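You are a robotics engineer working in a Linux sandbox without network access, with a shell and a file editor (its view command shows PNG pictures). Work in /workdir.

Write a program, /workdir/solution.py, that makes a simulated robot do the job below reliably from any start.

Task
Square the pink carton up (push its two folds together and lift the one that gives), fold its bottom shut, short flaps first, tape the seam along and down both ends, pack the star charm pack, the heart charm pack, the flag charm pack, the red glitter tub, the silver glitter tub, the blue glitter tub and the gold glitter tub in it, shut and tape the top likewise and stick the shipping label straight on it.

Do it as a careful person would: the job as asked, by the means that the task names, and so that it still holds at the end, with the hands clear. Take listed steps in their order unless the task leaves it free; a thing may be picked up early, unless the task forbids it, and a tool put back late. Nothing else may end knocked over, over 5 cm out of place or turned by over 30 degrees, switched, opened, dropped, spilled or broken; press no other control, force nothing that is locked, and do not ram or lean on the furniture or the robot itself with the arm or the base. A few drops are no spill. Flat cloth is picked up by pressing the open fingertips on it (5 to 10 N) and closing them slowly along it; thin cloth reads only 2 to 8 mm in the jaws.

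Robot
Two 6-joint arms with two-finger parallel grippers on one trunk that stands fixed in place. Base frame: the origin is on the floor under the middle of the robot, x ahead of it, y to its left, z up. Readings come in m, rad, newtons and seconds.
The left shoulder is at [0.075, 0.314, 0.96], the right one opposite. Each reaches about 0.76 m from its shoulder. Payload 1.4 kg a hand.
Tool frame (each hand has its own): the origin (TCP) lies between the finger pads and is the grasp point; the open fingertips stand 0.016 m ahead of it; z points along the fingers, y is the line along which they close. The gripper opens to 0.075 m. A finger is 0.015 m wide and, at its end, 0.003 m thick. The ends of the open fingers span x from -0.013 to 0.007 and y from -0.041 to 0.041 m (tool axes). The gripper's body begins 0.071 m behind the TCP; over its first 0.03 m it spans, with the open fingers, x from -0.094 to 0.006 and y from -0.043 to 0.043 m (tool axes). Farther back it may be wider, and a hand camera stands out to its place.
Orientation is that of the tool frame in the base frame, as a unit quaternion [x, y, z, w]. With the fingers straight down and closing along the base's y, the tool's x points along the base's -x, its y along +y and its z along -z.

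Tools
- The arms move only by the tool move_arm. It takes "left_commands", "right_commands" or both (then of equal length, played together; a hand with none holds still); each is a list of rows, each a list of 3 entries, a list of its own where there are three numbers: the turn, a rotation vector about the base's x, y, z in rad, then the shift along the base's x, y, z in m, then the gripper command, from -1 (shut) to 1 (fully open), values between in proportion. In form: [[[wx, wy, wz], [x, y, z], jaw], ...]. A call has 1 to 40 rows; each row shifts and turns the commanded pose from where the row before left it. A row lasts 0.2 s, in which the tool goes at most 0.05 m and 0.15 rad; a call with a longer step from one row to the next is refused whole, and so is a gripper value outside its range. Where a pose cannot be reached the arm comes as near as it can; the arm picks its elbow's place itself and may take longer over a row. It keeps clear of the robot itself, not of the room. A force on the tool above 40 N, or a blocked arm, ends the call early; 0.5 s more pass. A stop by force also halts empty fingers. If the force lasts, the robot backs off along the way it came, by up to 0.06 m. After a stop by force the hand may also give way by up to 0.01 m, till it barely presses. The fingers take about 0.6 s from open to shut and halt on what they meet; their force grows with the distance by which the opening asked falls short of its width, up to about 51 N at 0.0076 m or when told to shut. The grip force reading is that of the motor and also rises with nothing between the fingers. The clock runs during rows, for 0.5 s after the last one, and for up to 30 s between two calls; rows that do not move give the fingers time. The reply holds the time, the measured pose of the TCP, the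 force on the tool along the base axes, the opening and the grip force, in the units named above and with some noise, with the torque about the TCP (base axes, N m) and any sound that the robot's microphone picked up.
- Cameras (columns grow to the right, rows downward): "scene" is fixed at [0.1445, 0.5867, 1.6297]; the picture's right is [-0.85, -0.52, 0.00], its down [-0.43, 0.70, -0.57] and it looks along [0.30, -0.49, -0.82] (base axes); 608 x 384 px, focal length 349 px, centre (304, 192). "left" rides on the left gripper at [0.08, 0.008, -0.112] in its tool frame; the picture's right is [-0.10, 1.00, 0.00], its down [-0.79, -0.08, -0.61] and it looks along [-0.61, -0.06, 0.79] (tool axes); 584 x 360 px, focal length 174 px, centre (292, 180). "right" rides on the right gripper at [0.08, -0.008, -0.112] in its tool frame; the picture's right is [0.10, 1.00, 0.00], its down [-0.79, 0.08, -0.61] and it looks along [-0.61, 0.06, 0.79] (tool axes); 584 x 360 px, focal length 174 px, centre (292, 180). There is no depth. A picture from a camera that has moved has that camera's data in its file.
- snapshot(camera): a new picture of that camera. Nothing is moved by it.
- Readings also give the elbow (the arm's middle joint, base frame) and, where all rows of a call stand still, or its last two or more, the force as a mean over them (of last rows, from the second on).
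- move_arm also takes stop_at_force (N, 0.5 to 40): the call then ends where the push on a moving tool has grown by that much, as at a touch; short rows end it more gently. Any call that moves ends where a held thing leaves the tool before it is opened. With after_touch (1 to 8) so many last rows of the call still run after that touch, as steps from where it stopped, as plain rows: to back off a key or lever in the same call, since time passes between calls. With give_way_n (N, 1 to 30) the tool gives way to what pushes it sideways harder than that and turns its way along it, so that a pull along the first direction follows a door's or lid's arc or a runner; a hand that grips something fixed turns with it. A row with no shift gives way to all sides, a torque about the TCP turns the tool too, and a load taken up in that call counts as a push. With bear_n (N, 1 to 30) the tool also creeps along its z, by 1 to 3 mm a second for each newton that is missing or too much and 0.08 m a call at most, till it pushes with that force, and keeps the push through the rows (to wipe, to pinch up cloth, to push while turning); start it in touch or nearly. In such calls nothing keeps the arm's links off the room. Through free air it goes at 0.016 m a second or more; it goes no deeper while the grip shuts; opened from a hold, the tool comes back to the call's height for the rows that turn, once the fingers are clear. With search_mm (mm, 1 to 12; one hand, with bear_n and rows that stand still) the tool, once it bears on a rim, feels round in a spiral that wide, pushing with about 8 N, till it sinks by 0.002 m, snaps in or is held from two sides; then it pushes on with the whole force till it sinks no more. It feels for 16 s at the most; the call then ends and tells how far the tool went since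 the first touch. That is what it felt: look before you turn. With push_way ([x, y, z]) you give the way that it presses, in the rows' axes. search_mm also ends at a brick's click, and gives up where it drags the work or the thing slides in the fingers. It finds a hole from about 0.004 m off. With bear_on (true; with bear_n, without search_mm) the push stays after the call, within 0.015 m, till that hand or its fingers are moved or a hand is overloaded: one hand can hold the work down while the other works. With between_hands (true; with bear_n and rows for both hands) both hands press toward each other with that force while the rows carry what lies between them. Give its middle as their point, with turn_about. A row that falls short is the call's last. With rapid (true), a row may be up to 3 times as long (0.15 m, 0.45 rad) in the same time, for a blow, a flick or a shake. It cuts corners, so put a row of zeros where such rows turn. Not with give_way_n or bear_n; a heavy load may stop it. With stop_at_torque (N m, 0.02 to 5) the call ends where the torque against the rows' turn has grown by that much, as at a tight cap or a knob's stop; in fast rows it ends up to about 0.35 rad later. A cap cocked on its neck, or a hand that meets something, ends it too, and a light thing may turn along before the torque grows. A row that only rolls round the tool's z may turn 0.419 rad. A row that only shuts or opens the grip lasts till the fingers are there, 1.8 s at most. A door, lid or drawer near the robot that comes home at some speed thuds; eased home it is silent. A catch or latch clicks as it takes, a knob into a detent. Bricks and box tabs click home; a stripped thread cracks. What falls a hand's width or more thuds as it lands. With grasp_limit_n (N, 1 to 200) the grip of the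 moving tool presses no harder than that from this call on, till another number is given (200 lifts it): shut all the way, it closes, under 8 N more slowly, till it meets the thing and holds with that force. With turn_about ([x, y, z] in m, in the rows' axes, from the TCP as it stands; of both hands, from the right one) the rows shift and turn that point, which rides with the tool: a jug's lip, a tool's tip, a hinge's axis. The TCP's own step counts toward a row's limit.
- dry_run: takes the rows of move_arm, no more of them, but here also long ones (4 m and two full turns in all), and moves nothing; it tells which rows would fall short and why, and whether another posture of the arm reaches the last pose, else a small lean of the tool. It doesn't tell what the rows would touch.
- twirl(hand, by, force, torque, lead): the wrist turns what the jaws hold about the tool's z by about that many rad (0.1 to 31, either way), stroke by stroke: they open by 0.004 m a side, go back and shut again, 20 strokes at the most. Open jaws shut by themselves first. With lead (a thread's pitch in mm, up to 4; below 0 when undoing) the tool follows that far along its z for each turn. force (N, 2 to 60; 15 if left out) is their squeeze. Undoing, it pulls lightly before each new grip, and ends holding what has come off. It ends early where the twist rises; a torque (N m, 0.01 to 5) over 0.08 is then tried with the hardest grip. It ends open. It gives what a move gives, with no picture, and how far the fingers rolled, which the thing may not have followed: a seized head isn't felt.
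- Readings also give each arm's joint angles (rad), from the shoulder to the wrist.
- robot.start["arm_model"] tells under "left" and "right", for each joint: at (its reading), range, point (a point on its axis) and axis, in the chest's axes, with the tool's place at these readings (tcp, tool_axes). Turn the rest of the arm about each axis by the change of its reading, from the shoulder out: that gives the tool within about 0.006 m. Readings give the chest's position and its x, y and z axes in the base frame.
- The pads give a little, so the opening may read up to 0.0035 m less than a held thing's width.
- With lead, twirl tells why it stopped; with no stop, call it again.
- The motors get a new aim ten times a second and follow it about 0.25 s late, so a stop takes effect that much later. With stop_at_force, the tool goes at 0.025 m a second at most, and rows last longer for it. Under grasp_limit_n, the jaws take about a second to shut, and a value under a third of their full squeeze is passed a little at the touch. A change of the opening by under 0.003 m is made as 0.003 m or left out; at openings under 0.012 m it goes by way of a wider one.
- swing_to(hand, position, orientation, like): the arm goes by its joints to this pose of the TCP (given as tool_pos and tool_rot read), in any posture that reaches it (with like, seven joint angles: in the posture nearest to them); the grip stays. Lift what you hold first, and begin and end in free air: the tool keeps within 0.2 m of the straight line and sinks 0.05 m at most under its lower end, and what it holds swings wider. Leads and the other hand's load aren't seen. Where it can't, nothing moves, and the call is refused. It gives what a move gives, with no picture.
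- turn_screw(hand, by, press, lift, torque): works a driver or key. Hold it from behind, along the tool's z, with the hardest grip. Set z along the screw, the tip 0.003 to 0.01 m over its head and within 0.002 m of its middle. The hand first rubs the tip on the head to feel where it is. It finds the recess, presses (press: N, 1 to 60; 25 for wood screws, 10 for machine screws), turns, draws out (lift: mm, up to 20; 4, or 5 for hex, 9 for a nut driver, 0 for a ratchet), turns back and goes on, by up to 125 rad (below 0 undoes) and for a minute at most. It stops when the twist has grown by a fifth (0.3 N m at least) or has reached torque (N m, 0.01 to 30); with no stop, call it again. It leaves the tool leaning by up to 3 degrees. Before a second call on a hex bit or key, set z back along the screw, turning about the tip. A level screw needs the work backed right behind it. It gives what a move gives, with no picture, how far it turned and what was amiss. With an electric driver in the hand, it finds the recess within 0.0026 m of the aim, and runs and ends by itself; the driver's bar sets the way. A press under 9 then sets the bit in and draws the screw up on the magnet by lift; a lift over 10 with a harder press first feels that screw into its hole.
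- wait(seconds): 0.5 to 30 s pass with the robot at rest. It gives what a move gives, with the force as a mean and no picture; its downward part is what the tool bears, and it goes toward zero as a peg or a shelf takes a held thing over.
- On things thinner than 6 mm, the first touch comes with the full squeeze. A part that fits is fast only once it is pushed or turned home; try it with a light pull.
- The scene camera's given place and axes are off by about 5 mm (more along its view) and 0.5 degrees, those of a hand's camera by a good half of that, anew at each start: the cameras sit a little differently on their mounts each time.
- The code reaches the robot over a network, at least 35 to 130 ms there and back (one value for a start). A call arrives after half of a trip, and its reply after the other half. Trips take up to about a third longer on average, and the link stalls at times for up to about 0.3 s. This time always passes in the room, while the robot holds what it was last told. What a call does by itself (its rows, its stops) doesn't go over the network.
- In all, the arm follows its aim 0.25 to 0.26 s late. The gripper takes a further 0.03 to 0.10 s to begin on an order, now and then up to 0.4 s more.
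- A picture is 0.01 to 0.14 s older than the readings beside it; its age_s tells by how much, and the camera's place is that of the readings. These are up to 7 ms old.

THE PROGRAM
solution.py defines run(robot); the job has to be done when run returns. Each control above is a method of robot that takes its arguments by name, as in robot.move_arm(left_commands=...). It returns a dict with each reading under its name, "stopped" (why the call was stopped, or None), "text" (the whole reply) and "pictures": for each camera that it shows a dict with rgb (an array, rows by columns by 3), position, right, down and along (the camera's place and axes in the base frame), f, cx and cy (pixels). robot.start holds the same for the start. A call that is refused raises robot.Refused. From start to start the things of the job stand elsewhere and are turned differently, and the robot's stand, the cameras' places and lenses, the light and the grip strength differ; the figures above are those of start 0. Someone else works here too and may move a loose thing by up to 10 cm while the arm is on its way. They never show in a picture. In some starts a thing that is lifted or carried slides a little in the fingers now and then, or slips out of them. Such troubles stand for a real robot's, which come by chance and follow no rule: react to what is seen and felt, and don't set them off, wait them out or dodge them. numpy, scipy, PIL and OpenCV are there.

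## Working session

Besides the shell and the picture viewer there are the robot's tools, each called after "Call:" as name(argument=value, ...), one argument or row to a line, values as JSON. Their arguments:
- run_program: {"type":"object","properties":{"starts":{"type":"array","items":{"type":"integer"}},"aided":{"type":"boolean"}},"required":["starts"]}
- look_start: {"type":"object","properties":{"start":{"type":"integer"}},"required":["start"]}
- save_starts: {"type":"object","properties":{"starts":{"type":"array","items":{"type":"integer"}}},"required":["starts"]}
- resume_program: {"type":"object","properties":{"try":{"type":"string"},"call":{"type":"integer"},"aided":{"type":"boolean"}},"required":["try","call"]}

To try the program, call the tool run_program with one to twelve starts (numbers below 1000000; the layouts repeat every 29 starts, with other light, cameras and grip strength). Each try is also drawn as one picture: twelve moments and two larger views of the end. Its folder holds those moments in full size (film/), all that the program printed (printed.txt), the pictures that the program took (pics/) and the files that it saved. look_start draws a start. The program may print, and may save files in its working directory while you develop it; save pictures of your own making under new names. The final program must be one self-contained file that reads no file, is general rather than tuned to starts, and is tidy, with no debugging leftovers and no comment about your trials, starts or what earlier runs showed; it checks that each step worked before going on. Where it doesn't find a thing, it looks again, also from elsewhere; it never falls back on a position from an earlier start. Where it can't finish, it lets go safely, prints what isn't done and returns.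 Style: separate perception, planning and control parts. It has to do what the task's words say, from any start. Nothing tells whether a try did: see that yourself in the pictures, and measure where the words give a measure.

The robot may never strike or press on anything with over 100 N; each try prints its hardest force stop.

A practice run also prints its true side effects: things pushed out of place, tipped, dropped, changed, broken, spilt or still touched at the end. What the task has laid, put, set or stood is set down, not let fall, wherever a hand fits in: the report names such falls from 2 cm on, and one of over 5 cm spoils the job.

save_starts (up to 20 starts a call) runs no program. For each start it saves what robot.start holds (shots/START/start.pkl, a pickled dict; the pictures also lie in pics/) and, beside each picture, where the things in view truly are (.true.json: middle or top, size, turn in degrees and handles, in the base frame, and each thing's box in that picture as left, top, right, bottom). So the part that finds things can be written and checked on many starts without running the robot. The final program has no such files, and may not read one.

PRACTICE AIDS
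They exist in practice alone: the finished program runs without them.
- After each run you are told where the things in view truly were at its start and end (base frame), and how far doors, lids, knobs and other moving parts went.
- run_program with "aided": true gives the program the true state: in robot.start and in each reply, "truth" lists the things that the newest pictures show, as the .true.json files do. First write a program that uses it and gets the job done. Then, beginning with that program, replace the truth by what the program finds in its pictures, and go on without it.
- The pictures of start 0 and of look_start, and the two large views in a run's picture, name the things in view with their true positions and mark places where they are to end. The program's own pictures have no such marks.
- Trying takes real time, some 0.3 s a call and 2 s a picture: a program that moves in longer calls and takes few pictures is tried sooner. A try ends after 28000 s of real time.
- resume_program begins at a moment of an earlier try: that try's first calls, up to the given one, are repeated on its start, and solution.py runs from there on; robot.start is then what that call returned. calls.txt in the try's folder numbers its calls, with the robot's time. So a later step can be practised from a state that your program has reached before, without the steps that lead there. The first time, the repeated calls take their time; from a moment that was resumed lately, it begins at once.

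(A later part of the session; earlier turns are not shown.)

```bash
cd /workdir; cat prog/f_poses.py
```

```text
from e_routes import *

# ---------------------------------------------------------------------------------------------------------------------
# Planning: where the hands look from, and where things are put
# ---------------------------------------------------------------------------------------------------------------------

REST = {hand: frame((0.3, 0.42 * SIDE[hand], 0.98), pointing(0, 20)) for hand in HANDS}
# Joint values that show the flat carton under widely different turns of each wrist joint.
CALIBRATION = {"left": [(0.72, -0.03, 2.58, -0.67, 1.26, -1.58), (0.38, -0.25, 2.28, 0.17, 0.86, -0.66),
                        (0.14, 0.72, 1.28, 1.02, 0.6, 0.34), (1.02, 0.94, 1.03, 0.26, 1.57, 1.59),
                        (0.5, 0.13, 2.58, -0.6, 1.26, 1.69), (1.03, 0.69, 0.9, 1.17, 2.18, 0.06),
                        (1.14, 1.27, 0.67, 0.06, 2.15, -0.92)],
               "right": [(-0.32, 0.02, 2.58, -0.75, 1.69, -1.56), (-0.66, 0.07, 2.07, 0.48, 1.0, -0.82),
                         (-0.91, 0.63, 1.66, 0.93, 0.44, -0.46), (-0.12, 0.66, 1.41, 1.22, 1.03, 0.39),
                         (1.06, 0.61, 1.61, 0.93, 2.56, -0.74), (0.86, 0.36, 1.88, 0.77, 2.56, 1.1),
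                         (0.6, 0.0, 2.57, -0.64, 1.84, 1.56)]}
OVER_GOODS = [frame((x, 0.12, z), pointing(0, pitch)) for x, z, pitch in ((0.32, 0.92, 0), (0.46, 0.92, 12), (0.56, 0.93, 26))]
OVER_GUN = [frame((x, -0.56, 0.95), pointing(-20, pitch)) for x, pitch in ((0.36, 8), (0.5, 24))]
ROUND_GUN = [frame((0.45, y, 1.02), pointing(yaw, 30)) for y, yaw in ((-0.34, -20), (-0.68, -5))]
UNSURVEYED = FURNITURE + [Solid(frame(), (0.2, -1, 0), (1, 1, 0.83)), Solid(frame(), (0.6, -0.6, 0), (1, 0.1, 1.05))]
HOVER = 0.07 * Z
BRUSHING = -0.6
ACROSS, PACKING, SLANT = -85.0, -78.0, -40.0


@dataclass
class Scene:
    """What is known of the table. `goods` holds what stands on it; `gun` is None while it is in the hand.

    `home` is where the gun belongs, `becoming` holds the other shapes that the carton may have while it is being
    worked on, and `decoys` what was taken for goods but is out of all reach.
    """

    carton: Carton
    goods: dict
    gun: np.ndarray
    home: np.ndarray
    label: Thing
    front: float
    side: float
    clutter: list
    packed: tuple = ()
    becoming: tuple = ()
    decoys: tuple = ()

    def solids(self, *without):
        """All obstacles but the named ones."""
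        named = {"table": [TABLE_TOP], "carton": [self.carton.solid()], "gun": [] if self.gun is None else Gun.solids(self.gun)}
        named.update((kind, [thing.solid()]) for kind, thing in self.goods.items())
        return STAND + self.clutter + [solid for name in named if name not in without for solid in named[name]]

    def bench(self):
        """The place, within reach of both hands, at which the carton is worked on."""
        return vec(np.clip(self.front + 0.17, 0.445, 0.5), -0.165)

    def stood(self, carton):
        """The carton as it is to be stood. Without a floor it creeps away and turns a little while its flaps are folded."""
        place, yaw = (self.bench(), PACKING) if carton.floored else (np.minimum(self.bench(), 0.485), ACROSS + 4.5)
        return Carton(place, yaw, carton.lean, floored=carton.floored).folded(right=-20)

    def handover(self):
        """The place beside the carton at which the left hand sets goods down for the right one."""
        return vec(max(0.38, self.front + 0.06), 0.085)

    def working_room(self):
        """What the carton sweeps as it is turned round and over."""
        return [Solid(upright(self.bench(), 0), (-x, -y, 0), (x, y, 0.2)) for x, y in ((0.15, 0.13), (0.09, 0.165))]

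    def recognise(self, thing):
        """Notes one of the goods, which may so far have been taken for clutter."""
        self.goods[thing.kind] = thing
        self.clutter = [solid for solid in self.clutter
                        if solid.distance(vec(*thing.place, TABLE + 0.02)) > 0 or (solid.high - solid.low).max() > 0.105]

    def missing(self):
        return [kind for kind in GOODS if kind not in self.goods and kind not in self.packed]


def room(hand, *poses):
    return min(ARMS[hand].solve(T)[1] for T in poses)


def spheres_at(hand, T, opening, load=()):
    return balls(hand, ARMS[hand].solve(T)[0], opening, load)


def swept(hand, poses, opening):
    """Boxes round those parts of a hand that come down among the things on the table."""
    low = [ball for T in poses for ball in spheres_at(hand, T, opening) if ball[2] - ball[3] < TABLE + 0.075]
    return [Solid(frame(ball[:3]), -ball[3] - vec(0, 0, 0.012), (ball[3], ball[3], 0.1)) for ball in low]


def fingertips(T, opening):
    """Small obstacles that keep the fingertips from where they are in a pose."""
    return [Solid(T @ frame(TIP + side * opening / 2 * Y), [-0.002] * 3, [0.002] * 3) for side in (1, -1)]


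def merit(hand, poses, solids, opening, enough=0.012):
    """How comfortable poses are: 1 when they are well within reach and clear of the solids, under 0 when they are not.

    Down to BRUSHING, only the generous wrapping of the hand is in the way, not the hand itself.
    """
    reach = room(hand, *poses) / 0.25 - 0.2
    if reach < 0:
        return reach - 10
    free = min(clearance(spheres_at(hand, T, opening), solids) for T in poses) / enough + 0.4
    return min(reach, 1) * np.interp(free, [0, 1, 2.5], [0, 0.93, 1]) if free > 0 else free


def eye(target, distance, R):
    """The pose in which a hand's camera sees a point from a distance, clear of its own fingers."""
    return frame(np.asarray(target) - R @ (vec(0.08, 0, -0.112) + distance * vec(-sin(12), 0, cos(12))), R)


def vantage(hand, carton, solids):
    """A pose from which a hand sees the whole carton from its own side."""
    target = np.vstack(carton.parts()).mean(0)
    options = [eye(target, distance, pointing(-SIDE[hand] * yaw, pitch))
               for distance in (0.38, 0.42, 0.34) for pitch in (35, 45, 25) for yaw in (60, 50, 70, 40)]
    return max(options, key=lambda T: merit(hand, [T], solids, 0.075, 0.02))


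def past_far_end(carton, solids):
    """A pose from which the right hand sees the far wall of the shut carton."""
    target = apply(carton.frame(), (LONG / 2 + 0.08, 0, -0.03))
    options = [eye(target, distance, pointing(yaw, pitch, -20)) for yaw in (90, 80, 70) for distance in (0.21, 0.25) for pitch in (35, 45, 25)]
    return max(options, key=lambda T: min(merit("right", [T], solids, 0.075, 0.02), 0.8))


def overhead(place, solids):
    """The hand, and its pose, that sees a place on the table best from nearly straight above."""
    options = [(hand, eye(vec(*place, TABLE), 0.25, pointing(-SIDE[hand] * yaw, pitch)))
               for pitch in (12, 22, 32, 42) for hand in HANDS for yaw in (15, 45)]
    return max(options, key=lambda option: min(merit(option[0], option[1:], solids, 0.075), 0.6))


def over_carton(hand, carton, solids):
    """A pose from which a hand sees the floor of the open carton."""
    options = [eye(vec(*carton.place, TABLE), distance, pointing(-SIDE[hand] * yaw, pitch))
               for distance in (0.38, 0.35) for pitch in (5, 12, 20) for yaw in (12, 40, 70)]
    return max(options, key=lambda T: merit(hand, [T], solids, 0.075))


def first_in_reach(hand, *poses):
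    """The first of the poses that a hand reaches with some room, else the one that it comes nearest to."""
    return max(poses, key=lambda T: min(room(hand, T), 0.08))


def drawn_in(hand, T):
    """A pose in free air, brought a little nearer to the shoulder if it is at the very end of the arm's reach."""
    inward = unit(ARMS[hand].base - backed(T, 0.2)[:3, 3])
    return next((pose for pose in (shifted(T, way * inward) for way in (0, 0.006, 0.012, 0.018)) if room(hand, pose) > 0.1), T)


def retreat(hand, T, top):
    """Poses that take a hand back from where it works, and up to a height if it reaches that."""
    back = first_in_reach(hand, *(shifted(backed(T, 0.025), vec(-nearer, 0, 0.015)) for nearer in (0, 0.015, 0.03)))
    rise = np.clip(top - back[2, 3], 0.03, 0.2)
    options = [shifted(backed(back, farther), share * rise * Z) for share in (1, 0.6, 0.3) for farther in (0, 0.04)]
    return [pose for pose in (back, next((pose for pose in options if room(hand, pose) > 0.05), back)) if room(hand, pose) > 0] or [T]


def opening_for(thing):
    return min(max(thing.widths()) + 0.024, 0.075)


def hover(T):
    """Above a grasp, and for a slanting one somewhat nearer."""
    return shifted(T, HOVER - 0.02 * T[:3, 2] * [1, 1, 0])


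def comfort(hand, thing, T, solids):
    return merit(hand, [T, hover(T)], solids, opening_for(thing))


def best_grasp(hand, thing, solids):
    """The most comfortable way to take a thing from above by two opposite sides, and its merit.

    Far things are taken with the hand slanting, nearer than by their middle, and if need be a little askew.
    """
    yaws = sorted(thing.yaws(), key=lambda yaw: abs(yaw + 25 * SIDE[hand]))
    best = -np.inf, None
    for pitch, askew, worth in ((12, 0, 1), (0, 0, 1), (24, 0, 1), (-15, 0, 1), (36, 0, 0.95), (44, 0, 0.9), (50, 0, 0.8),
                                (50, 12, 0.5), (50, -12, 0.5), (52, 0, 0.25), (52, 12, 0.2), (52, -12, 0.2)):
        short = (thing.kind.half - 0.016) * np.interp(pitch, [44, 50, 52], [0, 1, 2.2])
        height = np.interp(pitch, [50, 52], [0.0225, 0.025])
        for yaw in yaws:
            if best[0] < worth:
                T = upright(thing.place, yaw + askew) @ frame((-short, 0, height), pointing(0, pitch))
                value = comfort(hand, thing, T, solids)
                best = max(best, (min(value, value * worth), T), key=lambda option: option[0])
    return best[::-1]


def best_release(hand, thing, grasp, places, solids, fits):
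    """Where among the places a thing held in a grasp is best set down: the thing as it then stands, and the pose."""
    held, best = inv(upright(thing.place, thing.yaw)) @ grasp, (0.0, None, None)
    for rank, place in enumerate(places):
        worth = 1 - 0.5 * rank / len(places)
        for turn in (0, 15, -15, 30, -30, 45, -45, 60, -60):
            there, T = replace(thing, place=place, yaw=thing.yaw + turn), upright(place, thing.yaw + turn) @ held
            if best[0] < worth and (value := worth * comfort(hand, there, T, solids)) > best[0]:
                best = max(best, (value * fits(there), there, T), key=lambda option: option[0])
    return best[1:]


def stowing_grasp(thing, solids):
    """The best grasp in which the right hand leans over a thing nearly as it has to inside the carton, and its merit."""
    best = -np.inf, None
    for slack, worth in ((0, 1), (6, 0.8), (-6, 0.8), (11, 0.5), (-11, 0.5)):
        for yaw in thing.yaws():
            if best[0] < worth:
                T = upright(thing.place, yaw) @ frame(Stowage.grip(thing.kind) * Z, pointing(0, slack - Stowage.SLOTS[thing.kind][3]))
                value = comfort("right", thing, T, solids)
                best = max(best, (min(value, value * worth), T), key=lambda option: option[0])
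    return best[::-1]


def access(thing, scene):
    """The merit with which a thing can be taken once the carton stands open for packing."""
    solids = STAND + scene.clutter + [Carton(scene.bench(), PACKING, floored=True).folded(near=-27, far=-27).solid()]
    value = best_grasp("left", thing, solids)[1]
    return value if value > 0.3 else max(value, stowing_grasp(thing, solids)[1])


def footprint(thing):
    return np.array([[*thing.place, TABLE + 0.02, thing.kind.half * (1.3 if thing.kind.symmetry else 1)]])


def free_places(thing, scene, wanted, keep_out):
    """Places on the table with room round them, from the nearest to the one wanted on."""
    places = grid((scene.front + 0.06, -0.1), (scene.front + 0.37, scene.side - 0.045), TABLE + 0.02, 0.015).reshape(-1, 3)
    size = footprint(thing)[0, 3]
    free = np.min([solid.distance(places) for solid in scene.solids("table", thing.kind)], 0) - size
    allowed = np.min([solid.distance(places) for solid in keep_out], 0) > size + 0.008
    cost = np.linalg.norm(places[:, :2] - wanted, axis=1) + 10 * (0.03 - free).clip(0)
    return [places[k, :2] for k in np.argsort(cost) if allowed[k] and free[k] > 0.01][:80]


# Ways of taking the gun, as a turn about the roll's axis and a pitch. For taping the camera is over the roll.
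TAPING = (180, -28)
WAYS = ((0, 15), (0, 28), (0, 0), (0, 42), (0, 51), TAPING, (180, -10), (180, 15))
ALL_ROUND = range(0, 360, 15)


def gun_grip(way):
    """The tool in the gun's frame."""
    return frame(Gun.GRIP, pointing(*way))


def gun_merit(G, way, scene):
    T = G @ gun_grip(way)
    return merit("right", [T, hover(T)], scene.solids("table", "gun"), 0.06)


def best_way(goal, scene):
    """The most comfortable way to carry the gun to a pose in one go, and its merit."""
    return max(((way, min(gun_merit(G, way, scene) for G in (scene.gun, goal))) for way in WAYS), key=lambda option: option[1])


def link(G, scene):
    """A judge of how comfortably the gun is carried between this pose and another."""
    merits = {way: gun_merit(G, way, scene) for way in WAYS}
    merits[max(merits, key=merits.get)] = 1.0
    return lambda other: max(min(here, gun_merit(other, way, scene)) for way, here in merits.items() if here > 0.1)


def gun_place(scene, keep_out, judge, yaws, roll=0):
    """The pose on the table, out of the way and not far from where the gun lies, that a judge likes best; or None."""
    dispenser = Solid(upright((scene.front + 0.27, scene.home[1, 3] - 0.15), 0), (0, -1, 0), (1, 0, 0.1))
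    lying = frame(-Gun.GRIP * [1, 1, 0]) @ Gun.lying(roll)
    poses = np.array([upright((scene.front + x, y), yaw) @ lying
                      for x, y, yaw in itertools.product(np.arange(0.03, 0.2, 0.02), np.arange(-0.8, -0.42, 0.02), yaws)])
    spheres = np.array([Gun.spheres(G) for G in poses])
    solids, bearing_parts = scene.solids("table", "gun") + keep_out + [dispenser], spheres[:, :None if roll else 4]
    free = np.min([(solid.distance(spheres[..., :3]) - spheres[..., 3]).min(1) for solid in solids], 0)
    on_table = (bearing_parts[..., 0] > scene.front + 0.025).all(1) & (bearing_parts[..., 1] > -0.81).all(1)
    worths = on_table * np.minimum(free / 0.03, 1 - 0.3 * np.linalg.norm(poses[:, :3, 3] - scene.gun[:3, 3], axis=1))
    best = 0.1, None
    for k in np.argsort(-worths):
        if worths[k] > 1.05 * best[0]:
            best = max(best, (worths[k] * judge(poses[k]), poses[k]), key=lambda option: option[0])
    return best[1]


def gun_berth(scene, keep_out, taping):
    """A place for the gun out of the way, and if asked for, handy for taking it up for taping; or None."""
    def handy(G):
        value = gun_merit(G, TAPING, scene)
        return value if value < 0.1 else min(value, max(reached(G), 0.25))

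    reached = link(scene.gun, scene)
    return gun_place(scene, keep_out, handy if taping else reached, range(-10, 60, 5))


def stopover(goal, scene):
< truncated lines 297-435 >
...g_grip(carton, flare, inward, rise):
    """The hand on that same flap, now the standing carton's right one."""
    hinge = carton.frame() @ frame((0, inward - SHORT / 2 - BOARD / 2, 0.003 + rise))
    return hinge @ frame(R=rot(Z, -90) @ rot(Y, 90 + flare)) @ FLAP_GRIP


def partway(carton, goal, s):
    return replace(carton, place=carton.place + s * (goal.place - carton.place), yaw=carton.yaw + s * (goal.yaw - carton.yaw))


def apart(carton, other):
    return np.linalg.norm(carton.place - other.place) > 0.01 or abs(carton.yaw - other.yaw) > 3


def squaring_place(scene):
    """The flat carton, slid as little as gives the hands room at its folds and at its near flap."""
    usual = replace(scene.carton, place=vec(max(0.43, scene.front + 0.15), -0.2), yaw=-90.0)
    for share, margin in ((0, 0.0), (0.5, 0.015), (0.75, 0.015)):
        carton = partway(scene.carton, usual, share)
        left = spheres_at("left", Folds(carton).left(), 0)
        right = np.vstack([spheres_at("right", T, 0.075) for T in upper_flap_grip(replace(carton, lean=6.0))])
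        if min(clearance(left, STAND + scene.clutter), clearance(right, STAND) - 0.02) > margin:
            return carton
    return usual


def sliding(carton, hand, height=0.0):
    """A hand's shut fingertips on the flat carton, toward its own side."""
    def pose(pitch, height):
        point = apply(upright(carton.place, carton.yaw + 90), (-0.015, 0.145 * SIDE[hand] - SHORT / 2, 2 * BOARD + height))
        return touching(point, Z, pointing(-40 * SIDE[hand], pitch))

    return pose(least_pitch(hand, lambda pitch: pose(pitch, 0.06), 20 if hand == "left" else 5), height)


def hinge_axes(carton, side):
    """A wall's outward normal, and the direction along it that leads away from the robot."""
    F = carton.flap(side, 0)
    return F[:3, 1], F[:3, 0] * np.sign(F[0, 0])


def on_flap(carton, side, angle, R, reach, along, out=0.0):
    """The shut fingertips on a flap's outer face, so far from its hinge and so far along it."""
    F = carton.flap(side, angle)
    return touching(apply(F, (0, BOARD / 2 + out, reach)) + along * hinge_axes(carton, side)[1], F[:3, 1], R)


def ramping(carton, side, angle, out=0.0):
    """The sloping flank of the right hand's shut fingers on the edge of a short flap: it bears down on it steeply."""
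    normal, along = hinge_axes(carton, side)
    R = axes(-Z + 0.36 * (along + normal), x=normal - 0.25 * along * (side == "near"))
    F, flank = carton.flap(side, angle), R @ vec(-sin(43), 0, -cos(43))
    up = flank / np.linalg.norm(flank - (flank @ along) * along) if flank @ F[:3, 1] < 0 else F[:3, 2]
    lift = BOARD / 2 + out + max(0, -0.015 * R[:, 0] @ F[:3, 1])
    return fingertip(apply(F, (0, lift, FLAP - 0.001)) - 0.011 * up, R, (-0.008, 0))


def overbending(carton, hand, angle, out=0.0):
    """A hand's shut fingertips on the short flap at its own side; the hand leans further where it has far to reach."""
    side, lean, forward, offset = ("near", 0.65, 0.53, 0.025) if hand == "left" else ("far", 0.47, 0.32, 0.01)
    normal, along = hinge_axes(carton, side)
    skew = 0.3 if hand == "left" else 0.55 * ramp(angle, 85, 10) * max(carton.floored, ramp(carton.yaw, -88, -80))
    for ease in np.arange(0, 0.5, 0.02):
        R = axes(-Z - (lean + ease * ramp(angle, 130, 70)) * normal + (forward + ease) * along, x=normal - skew * along)
        T = on_flap(carton, side, angle, R, 0.065, offset, out)
        if room(hand, T) > 0.25:
            break
    return T


def between_flaps(carton, angle, height=0.0):
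    """The open right hand, leaning so that one fingertip lies on the near short flap, the other's flank on the far one's edge."""
    F = carton.frame()
    point = apply(carton.flap("near", angle), (0, BOARD / 2, 0.055)) - 0.032 * F[:3, 1] + height * Z
    return fingertip(point, F[:3, :3] @ rot(Y, 27) @ axes(vec(0, sin(22), -cos(22)), x=-Y), (0.007, 0.0375))


class FlapGrip:
    """The left hand gripping the long flap at its side by the near end; the hand lies flatter where it has far to reach."""

    def __init__(self, carton):
        self.lean = least_pitch("left", lambda lean: self.pose(carton, carton.angle("left"), 0.06, lean), 66, 0.28)
        self.within_reach = room("left", self.pose(carton, carton.angle("left"), 0.06)) > 0.2

    def pose(self, carton, angle, off=0.0, lean=None):
        F, along, lean = carton.flap("left", angle), carton.frame()[:3, 0], lean or self.lean
        return frame(apply(F, (0.05 + off) * Z) - (0.088 + 0.3 * off) * along, axes(sin(lean) * along - cos(lean) * F[:3, 2], x=-along))


def flap_push(carton, side, angle, rest):
    """The force that holds a long flap at an angle against the spring of its crease."""
    return -carton.flap(side, angle)[:3, 1] * np.clip(0.17 * (angle - rest), 0, 0.06 * max(angle, 0) + 1.2)


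def least_pitch(hand, pose, lowest, enough=0.22):
    """The least pitch, from the lowest on, at which a hand has room in pose(pitch)."""
    return next((pitch for pitch in np.arange(lowest, lowest + 24, 1.5) if room(hand, pose(pitch)) > enough), lowest + 24)


def pressing(carton, side, angle, out=0.0, rise=0.0):
    """A hand's shut fingertips on the long flap at its own side."""
    def pose(pitch):
        R = pointing(carton.yaw - 25, pitch) if side == "left" else pointing(carton.yaw + 15, pitch, np.interp(angle, [0, 90], [42, 35]))
        return shifted(on_flap(carton, side, angle, R, np.interp(angle, [40, 90], [0.063, 0.055]), -0.02, out), rise * Z)

    return pose(least_pitch(side, pose, np.interp(angle, [35, 90], [52, 40]) if side == "left" else 20))


def astride(carton, angle, height=0.0):
    """The left hand's pose and opening when its fingertips bear on both long flaps near their near ends."""
    span = SHORT + BOARD * (1 + cos(angle))
    opening = min(0.075, span - 2 * 0.057 * sin(angle))
    reach = min(FLAP, (span - opening) / 2 / sin(angle))

    def pose(pitch):
        return carton.frame() @ fingertip((-0.075, 0, reach * cos(angle) + BOARD / 2 + height), pointing(-8, pitch), (0.007, 0))

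    return pose(least_pitch("left", pose, 37)), opening


def crossing(carton):
    """The left hand's way from the flaps' near ends to beside the seam, round the hand that holds the gun."""
    start, end, R = astride(carton, 90)[0], steadying(carton, 0.025), carton.frame()[:3, :3]
    return [shifted(start, R @ vec(-0.01, 0.005, 0.012)), shifted(blend(start, end, 0.5), R @ vec(-0.015, 0.02, 0.007)), end]


def steadying(carton, height=0.0):
    """The left hand's shut fingertips on the shut end, beside the tape's way."""
    def pose(pitch):
        return carton.frame() @ touching(vec(-0.025, 0.055, BOARD / 2 + height), Z, pointing(-43, pitch, 0, -47))

    return pose(least_pitch("left", pose, 47))


class Seam:
    """The roller's way up the far wall, along the seam and down the near wall.

    A station is (along, height, the gun's tilt, the slope of the surface), in the carton's frame. `felt` tells for
    each of the three faces how much farther out than it was seen the roller has met it.
    """

    END, TOP, TAIL = LONG / 2 + BOARD + 0.01, BOARD / 2 + 0.01, -0.056
    READY, START = (END + 0.045, 0.0, 74, 90), (END, TAIL, 76, 90)
    RISE = [(END, -0.042, 75, 90), (END, -0.025, 74, 90), (END, -0.006, 72, 90)]
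    CREST, ONSET = [(END - 0.003, TOP - 0.005, 71, 45), (END - 0.02, TOP, 70, 0)], [(0.07, TOP, 70, 0), (0.043, TOP, 68, 0)]
    RUN = [(0.0, TOP, 58, 0), (-0.04, TOP, 47, 0), (-0.075, TOP, 39, 0), (-0.106, TOP, 36, 0)]
    BRINK, BEYOND, UNDER = (0.004 - END, TOP, 36, 0), (-END, TOP - 0.003, 36, -90), (-END, -0.009, 36, -90)
    FALL = [(-END, -0.03, 38, -90), (-END, TAIL, 40, -90)]
    CUT = [(-END, TAIL, 50, -90), (-END, TAIL, 58, -90), (-END, TAIL, 65, -90), (-END, TAIL, 72, -90)]

    def __init__(self, carton):
        self.frame, self.felt = carton.frame(), {90: 0.0, 0: 0.0, -90: 0.0}

    def normal(self, station):
        return self.frame[:3, :3] @ vec(sin(station[3]), 0, cos(station[3]))

    def gun(self, station, out=0.0):
        along, height, tilt, _ = station
        roller = along + self.felt[90] * (along > 0.08) - self.felt[-90] * (along < 0), 0, height + self.felt[0]
        return shifted(self.frame @ frame(roller, rot(Y, tilt) @ rot(X, 90)) @ frame(-Gun.ROLLER), out * self.normal(station))

    def within_reach(self):
        return room("right", *(self.gun(station) @ gun_grip(TAPING) for station in (self.READY, self.START, *self.CREST))) > 0.12

    def miss(self, station, G):
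        """How far the roller of a gun is from a station."""
        return apply(G, Gun.ROLLER) - apply(self.gun(station), Gun.ROLLER)

    def feel(self, station, G):
        """Shifts the way to where the roller has met a face, unless that is too far off to be the carton."""
        miss = self.miss(station, G) @ self.normal(station)
        if station[3] in self.felt and abs(self.felt[station[3]] + miss) < 0.025:
            self.felt[station[3]] += miss


class Pinch:
    """Both hands' shut fingertips on opposite walls of the carton that stands bottom up: on its sides or on its ends.

    On the ends the tips lie on with their whole edge, whose friction is enough to tilt the lifted carton.
    """

    CARRIED = 46.0

    def __init__(self, ends):
        self.ends = ends
        self.normals = {hand: SIDE[hand] * (-X if ends else Y) for hand in HANDS}
        middle, half = (vec(0, -0.004, -0.038), LONG / 2) if ends else (vec(-0.055, 0, -0.02), SHORT / 2)
        self.middle, self.half = middle, half + BOARD

    def facing(self, hand, yaw, tilt):
        if self.ends:
            lean = 42 if hand == "left" else np.interp(yaw, [-85, -55], [38, 27])
            return pointing(yaw + 90, np.interp(tilt, [0, self.CARRIED, 90], [58, 58 - self.CARRIED, 28]), -SIDE[hand] * lean)
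        if hand == "left":
            return pointing(yaw, 55, np.interp(yaw, [-58, -20], [-17, -38]), -45)
        return pointing(yaw, np.interp(yaw, [-58, -20], [-10, 25]), 32, 20)

    def poses(self, carton, out=0.0, tilt=0.0, lift=0.0):
        """The hands' poses and outward normals, with the carton tilted away from the robot on its farther lower edge."""
        edge = frame((0, SHORT / 2 + BOARD, -carton.depth()))
        F = shifted(carton.frame() @ edge @ frame(R=rot(X, -tilt)) @ inv(edge), lift * Z)
        return {hand: (touching(apply(F, self.middle + (self.half + out) * normal), F[:3, :3] @ normal,
                                self.facing(hand, carton.yaw, tilt)), F[:3, :3] @ normal) for hand, normal in self.normals.items()}


def flaring(carton, hand, angle, off=0.0):
    """A hand's shut fingertips on the inner face of the short flap at its own side, and the push that bends it out."""
    side = "near" if hand == "left" else "far"

    def pose(pitch, F):
        point = apply(F, (0, -BOARD / 2 - off, 0.06)) - 0.01 * hinge_axes(carton, side)[1]
        return touching(point, -F[:3, 1], pointing(carton.yaw + 90 - 25 * (hand == "left"), pitch))

    pitch = least_pitch(hand, lambda pitch: shifted(pose(pitch, carton.flap(side, 15)), 0.045 * Z), 27 if hand == "left" else 15)
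    F = carton.flap(side, angle)
    return pose(pitch, F), F[:3, 1] * (0 if off else 1 - 0.06 * angle)


class Stowage:
    """How the goods lie in the carton, in one layer, and how the right hand gets them there between the walls.

    A slot is (x, y, yaw, the hand's lean along the carton, its lean across it), in the carton's frame.
    """

    SLOTS = dict(zip(GOODS, [(-0.067, 0.034, -10, 22, 14), (0.068, 0.031, 12, 18, 14), (0.001, 0.033, 12, 5, 14),
                             (-0.083, -0.023, 0, 22, 0), (0.083, -0.023, 0, 22, 0), (-0.034, -0.022, 0, 15, 0),
                             (0.034, -0.021, 0, 8, 2)]))
    FLOOR = 2 * BOARD

    @staticmethod
    def grip(kind):
        return 0.025 if kind.symmetry else 0.029

    @classmethod
    def way(cls, carton, kind):
        """Poses from above the flaps down to where the thing is let go."""
        x, y, yaw, lean, roll = cls.SLOTS[kind]
        stations = ((0.8 * x, 0, 0.19), 14), ((0.85 * x, 0.3 * y, 0.09), max(roll, 5)), ((x, 0.9 * y, 0.045), roll), ((x, y, 0.006), roll)
        floor = upright(carton.place, carton.yaw, TABLE + cls.FLOOR + cls.grip(kind))
        return [floor @ frame(p, rot(Z, yaw) @ rot(X, across) @ pointing(180 * (x > 0), -lean)) for p, across in stations]


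class Sticker:
    """The label in the left fingers, which pinch its free end, askew if the carton or the reach asks for that.

    Poses are given in the frame of the label as it lies on the feeder, or as it is to lie beside the carton's seam.
    """

    OPENING = 0.046

    def __init__(self, scene):
        self.feeder = upright(scene.label.place, wrap(scene.label.yaw, 180), TABLE + LABEL.height)
        solids = [solid for solid in scene.solids() if solid.distance(self.feeder[:3, 3]) > 0.01]
        self.merit = -np.inf
        for askew, dip in itertools.product((-15, -30, -45, -60), (16, 22, 28)):
            T = self.feeder @ self.pinch(dip, askew=askew)
            value = merit("left", [T, backed(T, 0.04)], solids, self.OPENING)
            if value > self.merit + 0.05:
                self.merit, self.askew, self.dip = value, askew, dip

    @staticmethod
    def place(carton):
        return carton.frame() @ frame((-0.005, 0.037, BOARD / 2))

    def pinch(self, dip, forward=0.0, up=0.0, askew=None):
        R = rot(Y, dip) @ pointing(self.askew if askew is None else askew, 90, 0, 90)
        return fingertip((forward - 0.034, 0, up), R)

    def peeling(self):
        return [self.feeder @ self.pinch(*at) for at in ((self.dip + 6, 0.001, 0.018), (32, 0.006, 0.045), (32, 0.006, 0.085))]

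    def laying(self, carton):
        """From above the carton down to where the far part of the label lies on it."""
        return [self.place(carton) @ self.pinch(*at) for at in ((28, 0.009, 0.085), (28, 0.009, 0.045), (24, 0.004, 0.022), (22, 0.001, 0.009))]

    @classmethod
    def pinning(cls, carton, height=0.0):
        """The right hand's shut fingertips on the label's far half."""
        def pose(pitch, height):
            return cls.place(carton) @ touching(vec(0.018, 0, height), Z, pointing(70, pitch))

        return pose(least_pitch("right", lambda pitch: pose(pitch, 0.09), 22), height)

    @classmethod
    def stroking(cls, carton, along, height=0.0):
        """The left hand's fingertips side by side on the label."""
        def pose(pitch, along, height):
            return cls.place(carton) @ fingertip((along, 0, height), pointing(0, pitch), (0.007, 0))

        return pose(least_pitch("left", lambda pitch: pose(pitch, 0.04, 0.03), 37), along, height)

    @staticmethod
    def anchoring(carton, height=0.0):
        """The right hand's shut fingertips on the other flap, where they keep the carton from being dragged along."""
        return carton.frame() @ touching(vec(0.0, -0.045, BOARD / 2 + height), Z, pointing(15, 15, 32))
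```

```bash
cd /workdir; cat prog/l_tape.py; cat prog/z_job.py
```

```text
from k_turn import *

# ---------------------------------------------------------------------------------------------------------------------
# Control: taping
# ---------------------------------------------------------------------------------------------------------------------


class Taper(Worker):
    """Tapes the seam of the end that is up: the right hand rolls the gun, the left one holds the carton.

    The tape is heard to rip as it unrolls, and to snap where a strip ends. `whole` is set once one is laid in a piece.
    """

    FORCE, FIRM, EASED = 5.5, 7.5, 4.8

    def __init__(self, rig, eyes, gunner, folder, turner):
        super().__init__(rig, eyes)
        self.gunner, self.folder, self.turner = gunner, folder, turner
        self.seam, self.stops, self.whole = None, 0, False

    def tool(self, station, out=0.0):
        return self.seam.gun(station, out) @ self.gunner.held

    def gun(self):
        return self.rig.pose("right") @ inv(self.gunner.held)

    def go_on(self, motion):
        """Repeats a motion that is stopped, a few times in all, as the tape ties the gun to the carton till it is cut."""
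        while True:
            try:
                return motion()
            except Trouble:
                self.stops += 1
                if self.stops > 3 or not self.gunner.holds():
                    raise

    def glide(self, station, out):
        self.go_on(lambda: self.rig.track({"right": self.tool(station, out)}, speed=0.05))

    def press(self, station, force):
        self.go_on(lambda: self.rig.move({"right": (self.tool(station), -force * self.seam.normal(station))}, speed=0.05))

    def roll(self, stations, force=FORCE, gain=0.0):
        """Leads the roller through stations with an even force. It can be steered only where it rolls along the top."""
        for station in stations:
            self.press(station, force)
            self.seam.feel(station, self.gun())
            self.rig.hands["right"].aim = self.tool(station)
            self.rig.correct("right", gain=gain)

    def prepare(self):
        """Takes the gun to the far end of the carton, and shuts the flaps."""
        scene, gunner = self.scene, self.gunner
        if not Seam(scene.carton).within_reach():
            self.turner.swivel(SLANT - 2)
        self.go({"left": vantage("left", scene.carton, scene.solids())})
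        gunner.take_for_taping(scene.working_room())
        self.go({"right": Seam(scene.carton).gun(Seam.READY) @ gunner.held})
        gunner.gauge()
        self.eyes.carton(scene.carton, ["left"], lean=2)
        self.folder.hold_shut()
        self.seam, self.stops = Seam(scene.carton), 0

    def start(self):
        """Presses the tape's end on the far wall and rolls up it, harder each time till the tape has taken."""
        rig = self.rig
        rig.track({"right": [self.tool(Seam.READY), self.tool(Seam.START, 0.015)]}, speed=0.1)
        rig.move({"left": -14 * Z})
        for force in (self.FORCE, 7, 8.5):
            self.glide(Seam.START, 0.006)
            self.roll([Seam.START] * 2, force)
            self.roll(Seam.RISE[:1], force)
            rig.heard = ""
            self.roll(Seam.RISE[1:], force)
            if "rip" in rig.heard and "snap" not in rig.heard:
                return
            self.glide(Seam.RISE[-1], 0.012)
        raise Trouble("the tape doesn't take")

    def steady(self):
        """Takes the left fingers off the flaps, which the tape now holds, and bears down beside the tape's way."""
        rig, carton = self.rig, self.scene.carton
        rig.relax("left")
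        first, *rest = crossing(carton)
        rig.move({"left": [first, SHUT, *rest]}, speed=0.12)
        rig.correct("left")
        rig.move({"left": [steadying(carton, 0.002), (steadying(carton), -18 * Z)]}, speed=0.05)
        rig.correct("left", gain=0.5)

    def round_edge(self):
        """Draws the roller clear of the near edge, off which the soft wrist would snap, and presses it on just below."""
        def below(margin):
            return self.seam.miss(Seam.UNDER, self.gun())[2] < margin

        self.press(Seam.BRINK, 0.25 * self.FORCE)
        for out in (0.01, 0.016, 0.022):
            self.glide(Seam.BEYOND, out)
            self.glide(Seam.UNDER, out)
            if below(0.007):
                self.glide(Seam.UNDER, 0.004)
                self.roll([Seam.UNDER], self.EASED)
                if below(0.009):
                    return
            self.rig.relax("right")
        raise Trouble("the roller doesn't get round the edge")

    def lay_strip(self):
        self.prepare()
        rig = self.rig
        self.start()
        self.roll(Seam.CREST, (self.FORCE + self.FIRM) / 2)
        self.roll(Seam.ONSET, self.FIRM, gain=0.5)
        self.go_on(self.steady)
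        self.roll(Seam.RUN[:-1], self.FIRM, gain=0.5)
        self.roll(Seam.RUN[-1:], gain=0.5)
        self.round_edge()
        self.roll(Seam.FALL[:1], self.EASED)
        torn, rig.heard = "snap" in rig.heard, ""
        for last in Seam.FALL[1:] + Seam.CUT:
            self.roll([last], self.EASED)
            if "snap" in rig.heard:
                break
        rig.relax()
        rig.move({"right": self.tool(last, 0.02)}, speed=0.06)
        above = shifted(self.tool(last, 0.03), 0.09 * Z)
        rig.move({"left": steadying(self.scene.carton, 0.05), "right": [above, shifted(above, vec(0, -0.13, 0.02))]}, speed=0.15)
        expect("snap" in rig.heard, "the tape was not cut")
        expect(not torn, "the tape tore on the way")
        self.whole = True

    def tape(self):
        if not self.whole:
            self.lay_strip()
            self.gunner.put(self.gunner.berth)
        self.rig.travel({"right": past_far_end(self.scene.carton, self.scene.solids())}, self.scene.solids())
        far = self.eyes.view("right")
        carton = self.eyes.carton(self.scene.carton, lean=2)
        self.whole = False
        expect(min(tape_cover([far, *self.eyes.latest], carton)) > 0.55, "the tape doesn't lie along the seam and down both walls")
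from n_label import *

# ---------------------------------------------------------------------------------------------------------------------
# The job
# ---------------------------------------------------------------------------------------------------------------------


class Job:
    ATTEMPTS = 4

    def __init__(self, robot):
        optics = Optics(robot.start["pictures"], {hand: read_pose(robot.start, hand) for hand in HANDS})
        self.rig = Rig(robot, optics.biases)
        self.eyes = Eyes(self.rig, optics)
        self.porter, self.gunner, self.folder, self.turner, self.labeller = (
            skill(self.rig, self.eyes) for skill in (Porter, Gunner, Folder, Turner, Labeller))
        self.taper = Taper(self.rig, self.eyes, self.gunner, self.folder, self.turner)
        self.packer = Packer(self.rig, self.eyes, self.porter)
        self.troubles = Trouble, robot.Refused, ValueError, IndexError

    def steps(self):
        return [("find the things", self.eyes.survey),
                ("lay the gun aside", self.gun_aside),
                ("make room", self.make_room),
                ("square the carton up", self.with_room(self.folder.square)),
                ("stand it bottom up", self.with_room(self.folder.stand)),
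                ("fold the bottom's short flaps", self.folder.fold_short_flaps),
                ("start the bottom's first long flap", self.with_room(self.folder.start_long_flap)),
                ("fold the bottom's long flaps", self.folder.fold_long_flaps),
                ("tape the bottom", self.taper.tape),
                ("lay the carton on its side", self.with_room(self.turner.lay_down)),
                ("stand it upright", self.with_room(self.folder.stand)),
                ("open its top wide", self.packer.flare),
                *((f"pack {count} of the goods", partial(self.packer.pack, count)) for count in range(1, len(GOODS) + 1)),
                ("fold the top's short flaps", self.folder.fold_short_flaps),
                ("start the top's first long flap", self.folder.start_long_flap),
                ("fold the top's long flaps", self.folder.fold_long_flaps),
                ("tape the top", self.taper.tape),
                ("stick the label on", self.labeller.stick),
                ("smooth the label down", self.labeller.smooth),
                ("put the gun back", self.gunner.put_back)]

    def keep_out(self):
        scene = self.eyes.scene
        if scene.carton.lean < 80:
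            return scene.working_room()
        flat = squaring_place(scene)
        return scene.working_room() + Folds(flat).room() + ([flat.solid()] if apart(flat, scene.carton) else [])

    def with_room(self, step):
        """A step that moves the carton about, done once whatever has got into its way is cleared off."""
        def cleared():
            self.gunner.make_room(self.keep_out(), slack=0.015)
            self.porter.clear(self.keep_out())
            step()

        return cleared

    def gun_aside(self):
        self.gunner.make_room(self.keep_out())

    def make_room(self):
        self.porter.make_room(self.keep_out())

    def let_go(self):
        """Draws the hands back from their work and puts down what they hold; returns the hands that are free."""
        porter, gunner = self.porter, self.gunner
        porter.back_off(porter.take_stock() + gunner.take_stock() + self.labeller.take_stock())
        if porter.burden:
            porter.set_down(*porter.burden)
        if gunner.held is not None:
            gunner.put(gunner.berth)
        return [hand for hand in HANDS if hand not in self.labeller.take_stock()]

    def recover(self):
        """After a step has gone wrong, frees the hands and sees how things stand."""
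        hands = self.let_go()
        if self.eyes.scene is not None:
            self.eyes.carton_anew(hands)
            self.gunner.retrieve(self.keep_out())

    def persist(self, step):
        for attempt in range(1, self.ATTEMPTS + 1):
            try:
                if attempt > 1:
                    self.recover()
                return step()
            except self.troubles as trouble:
                if attempt == self.ATTEMPTS:
                    raise
                print(f"Trying again: {trouble}.")

    def withdraw(self, unfinished):
        for _ in range(self.ATTEMPTS):
            try:
                if unfinished:
                    self.let_go()
                return self.rig.travel(REST, UNSURVEYED if self.eyes.scene is None else self.eyes.scene.solids())
            except self.troubles as trouble:
                print(f"While withdrawing: {trouble}.")

    def run(self):
        steps = self.steps()
        while steps:
            try:
                self.persist(steps[0][1])
            except self.troubles as trouble:
                print(f"Giving up: {trouble}. Not done: {'; '.join(words for words, _ in steps)}.")
                break
            steps.pop(0)
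        self.withdraw(unfinished=bool(steps))


def run(robot):
    Job(robot).run()
```

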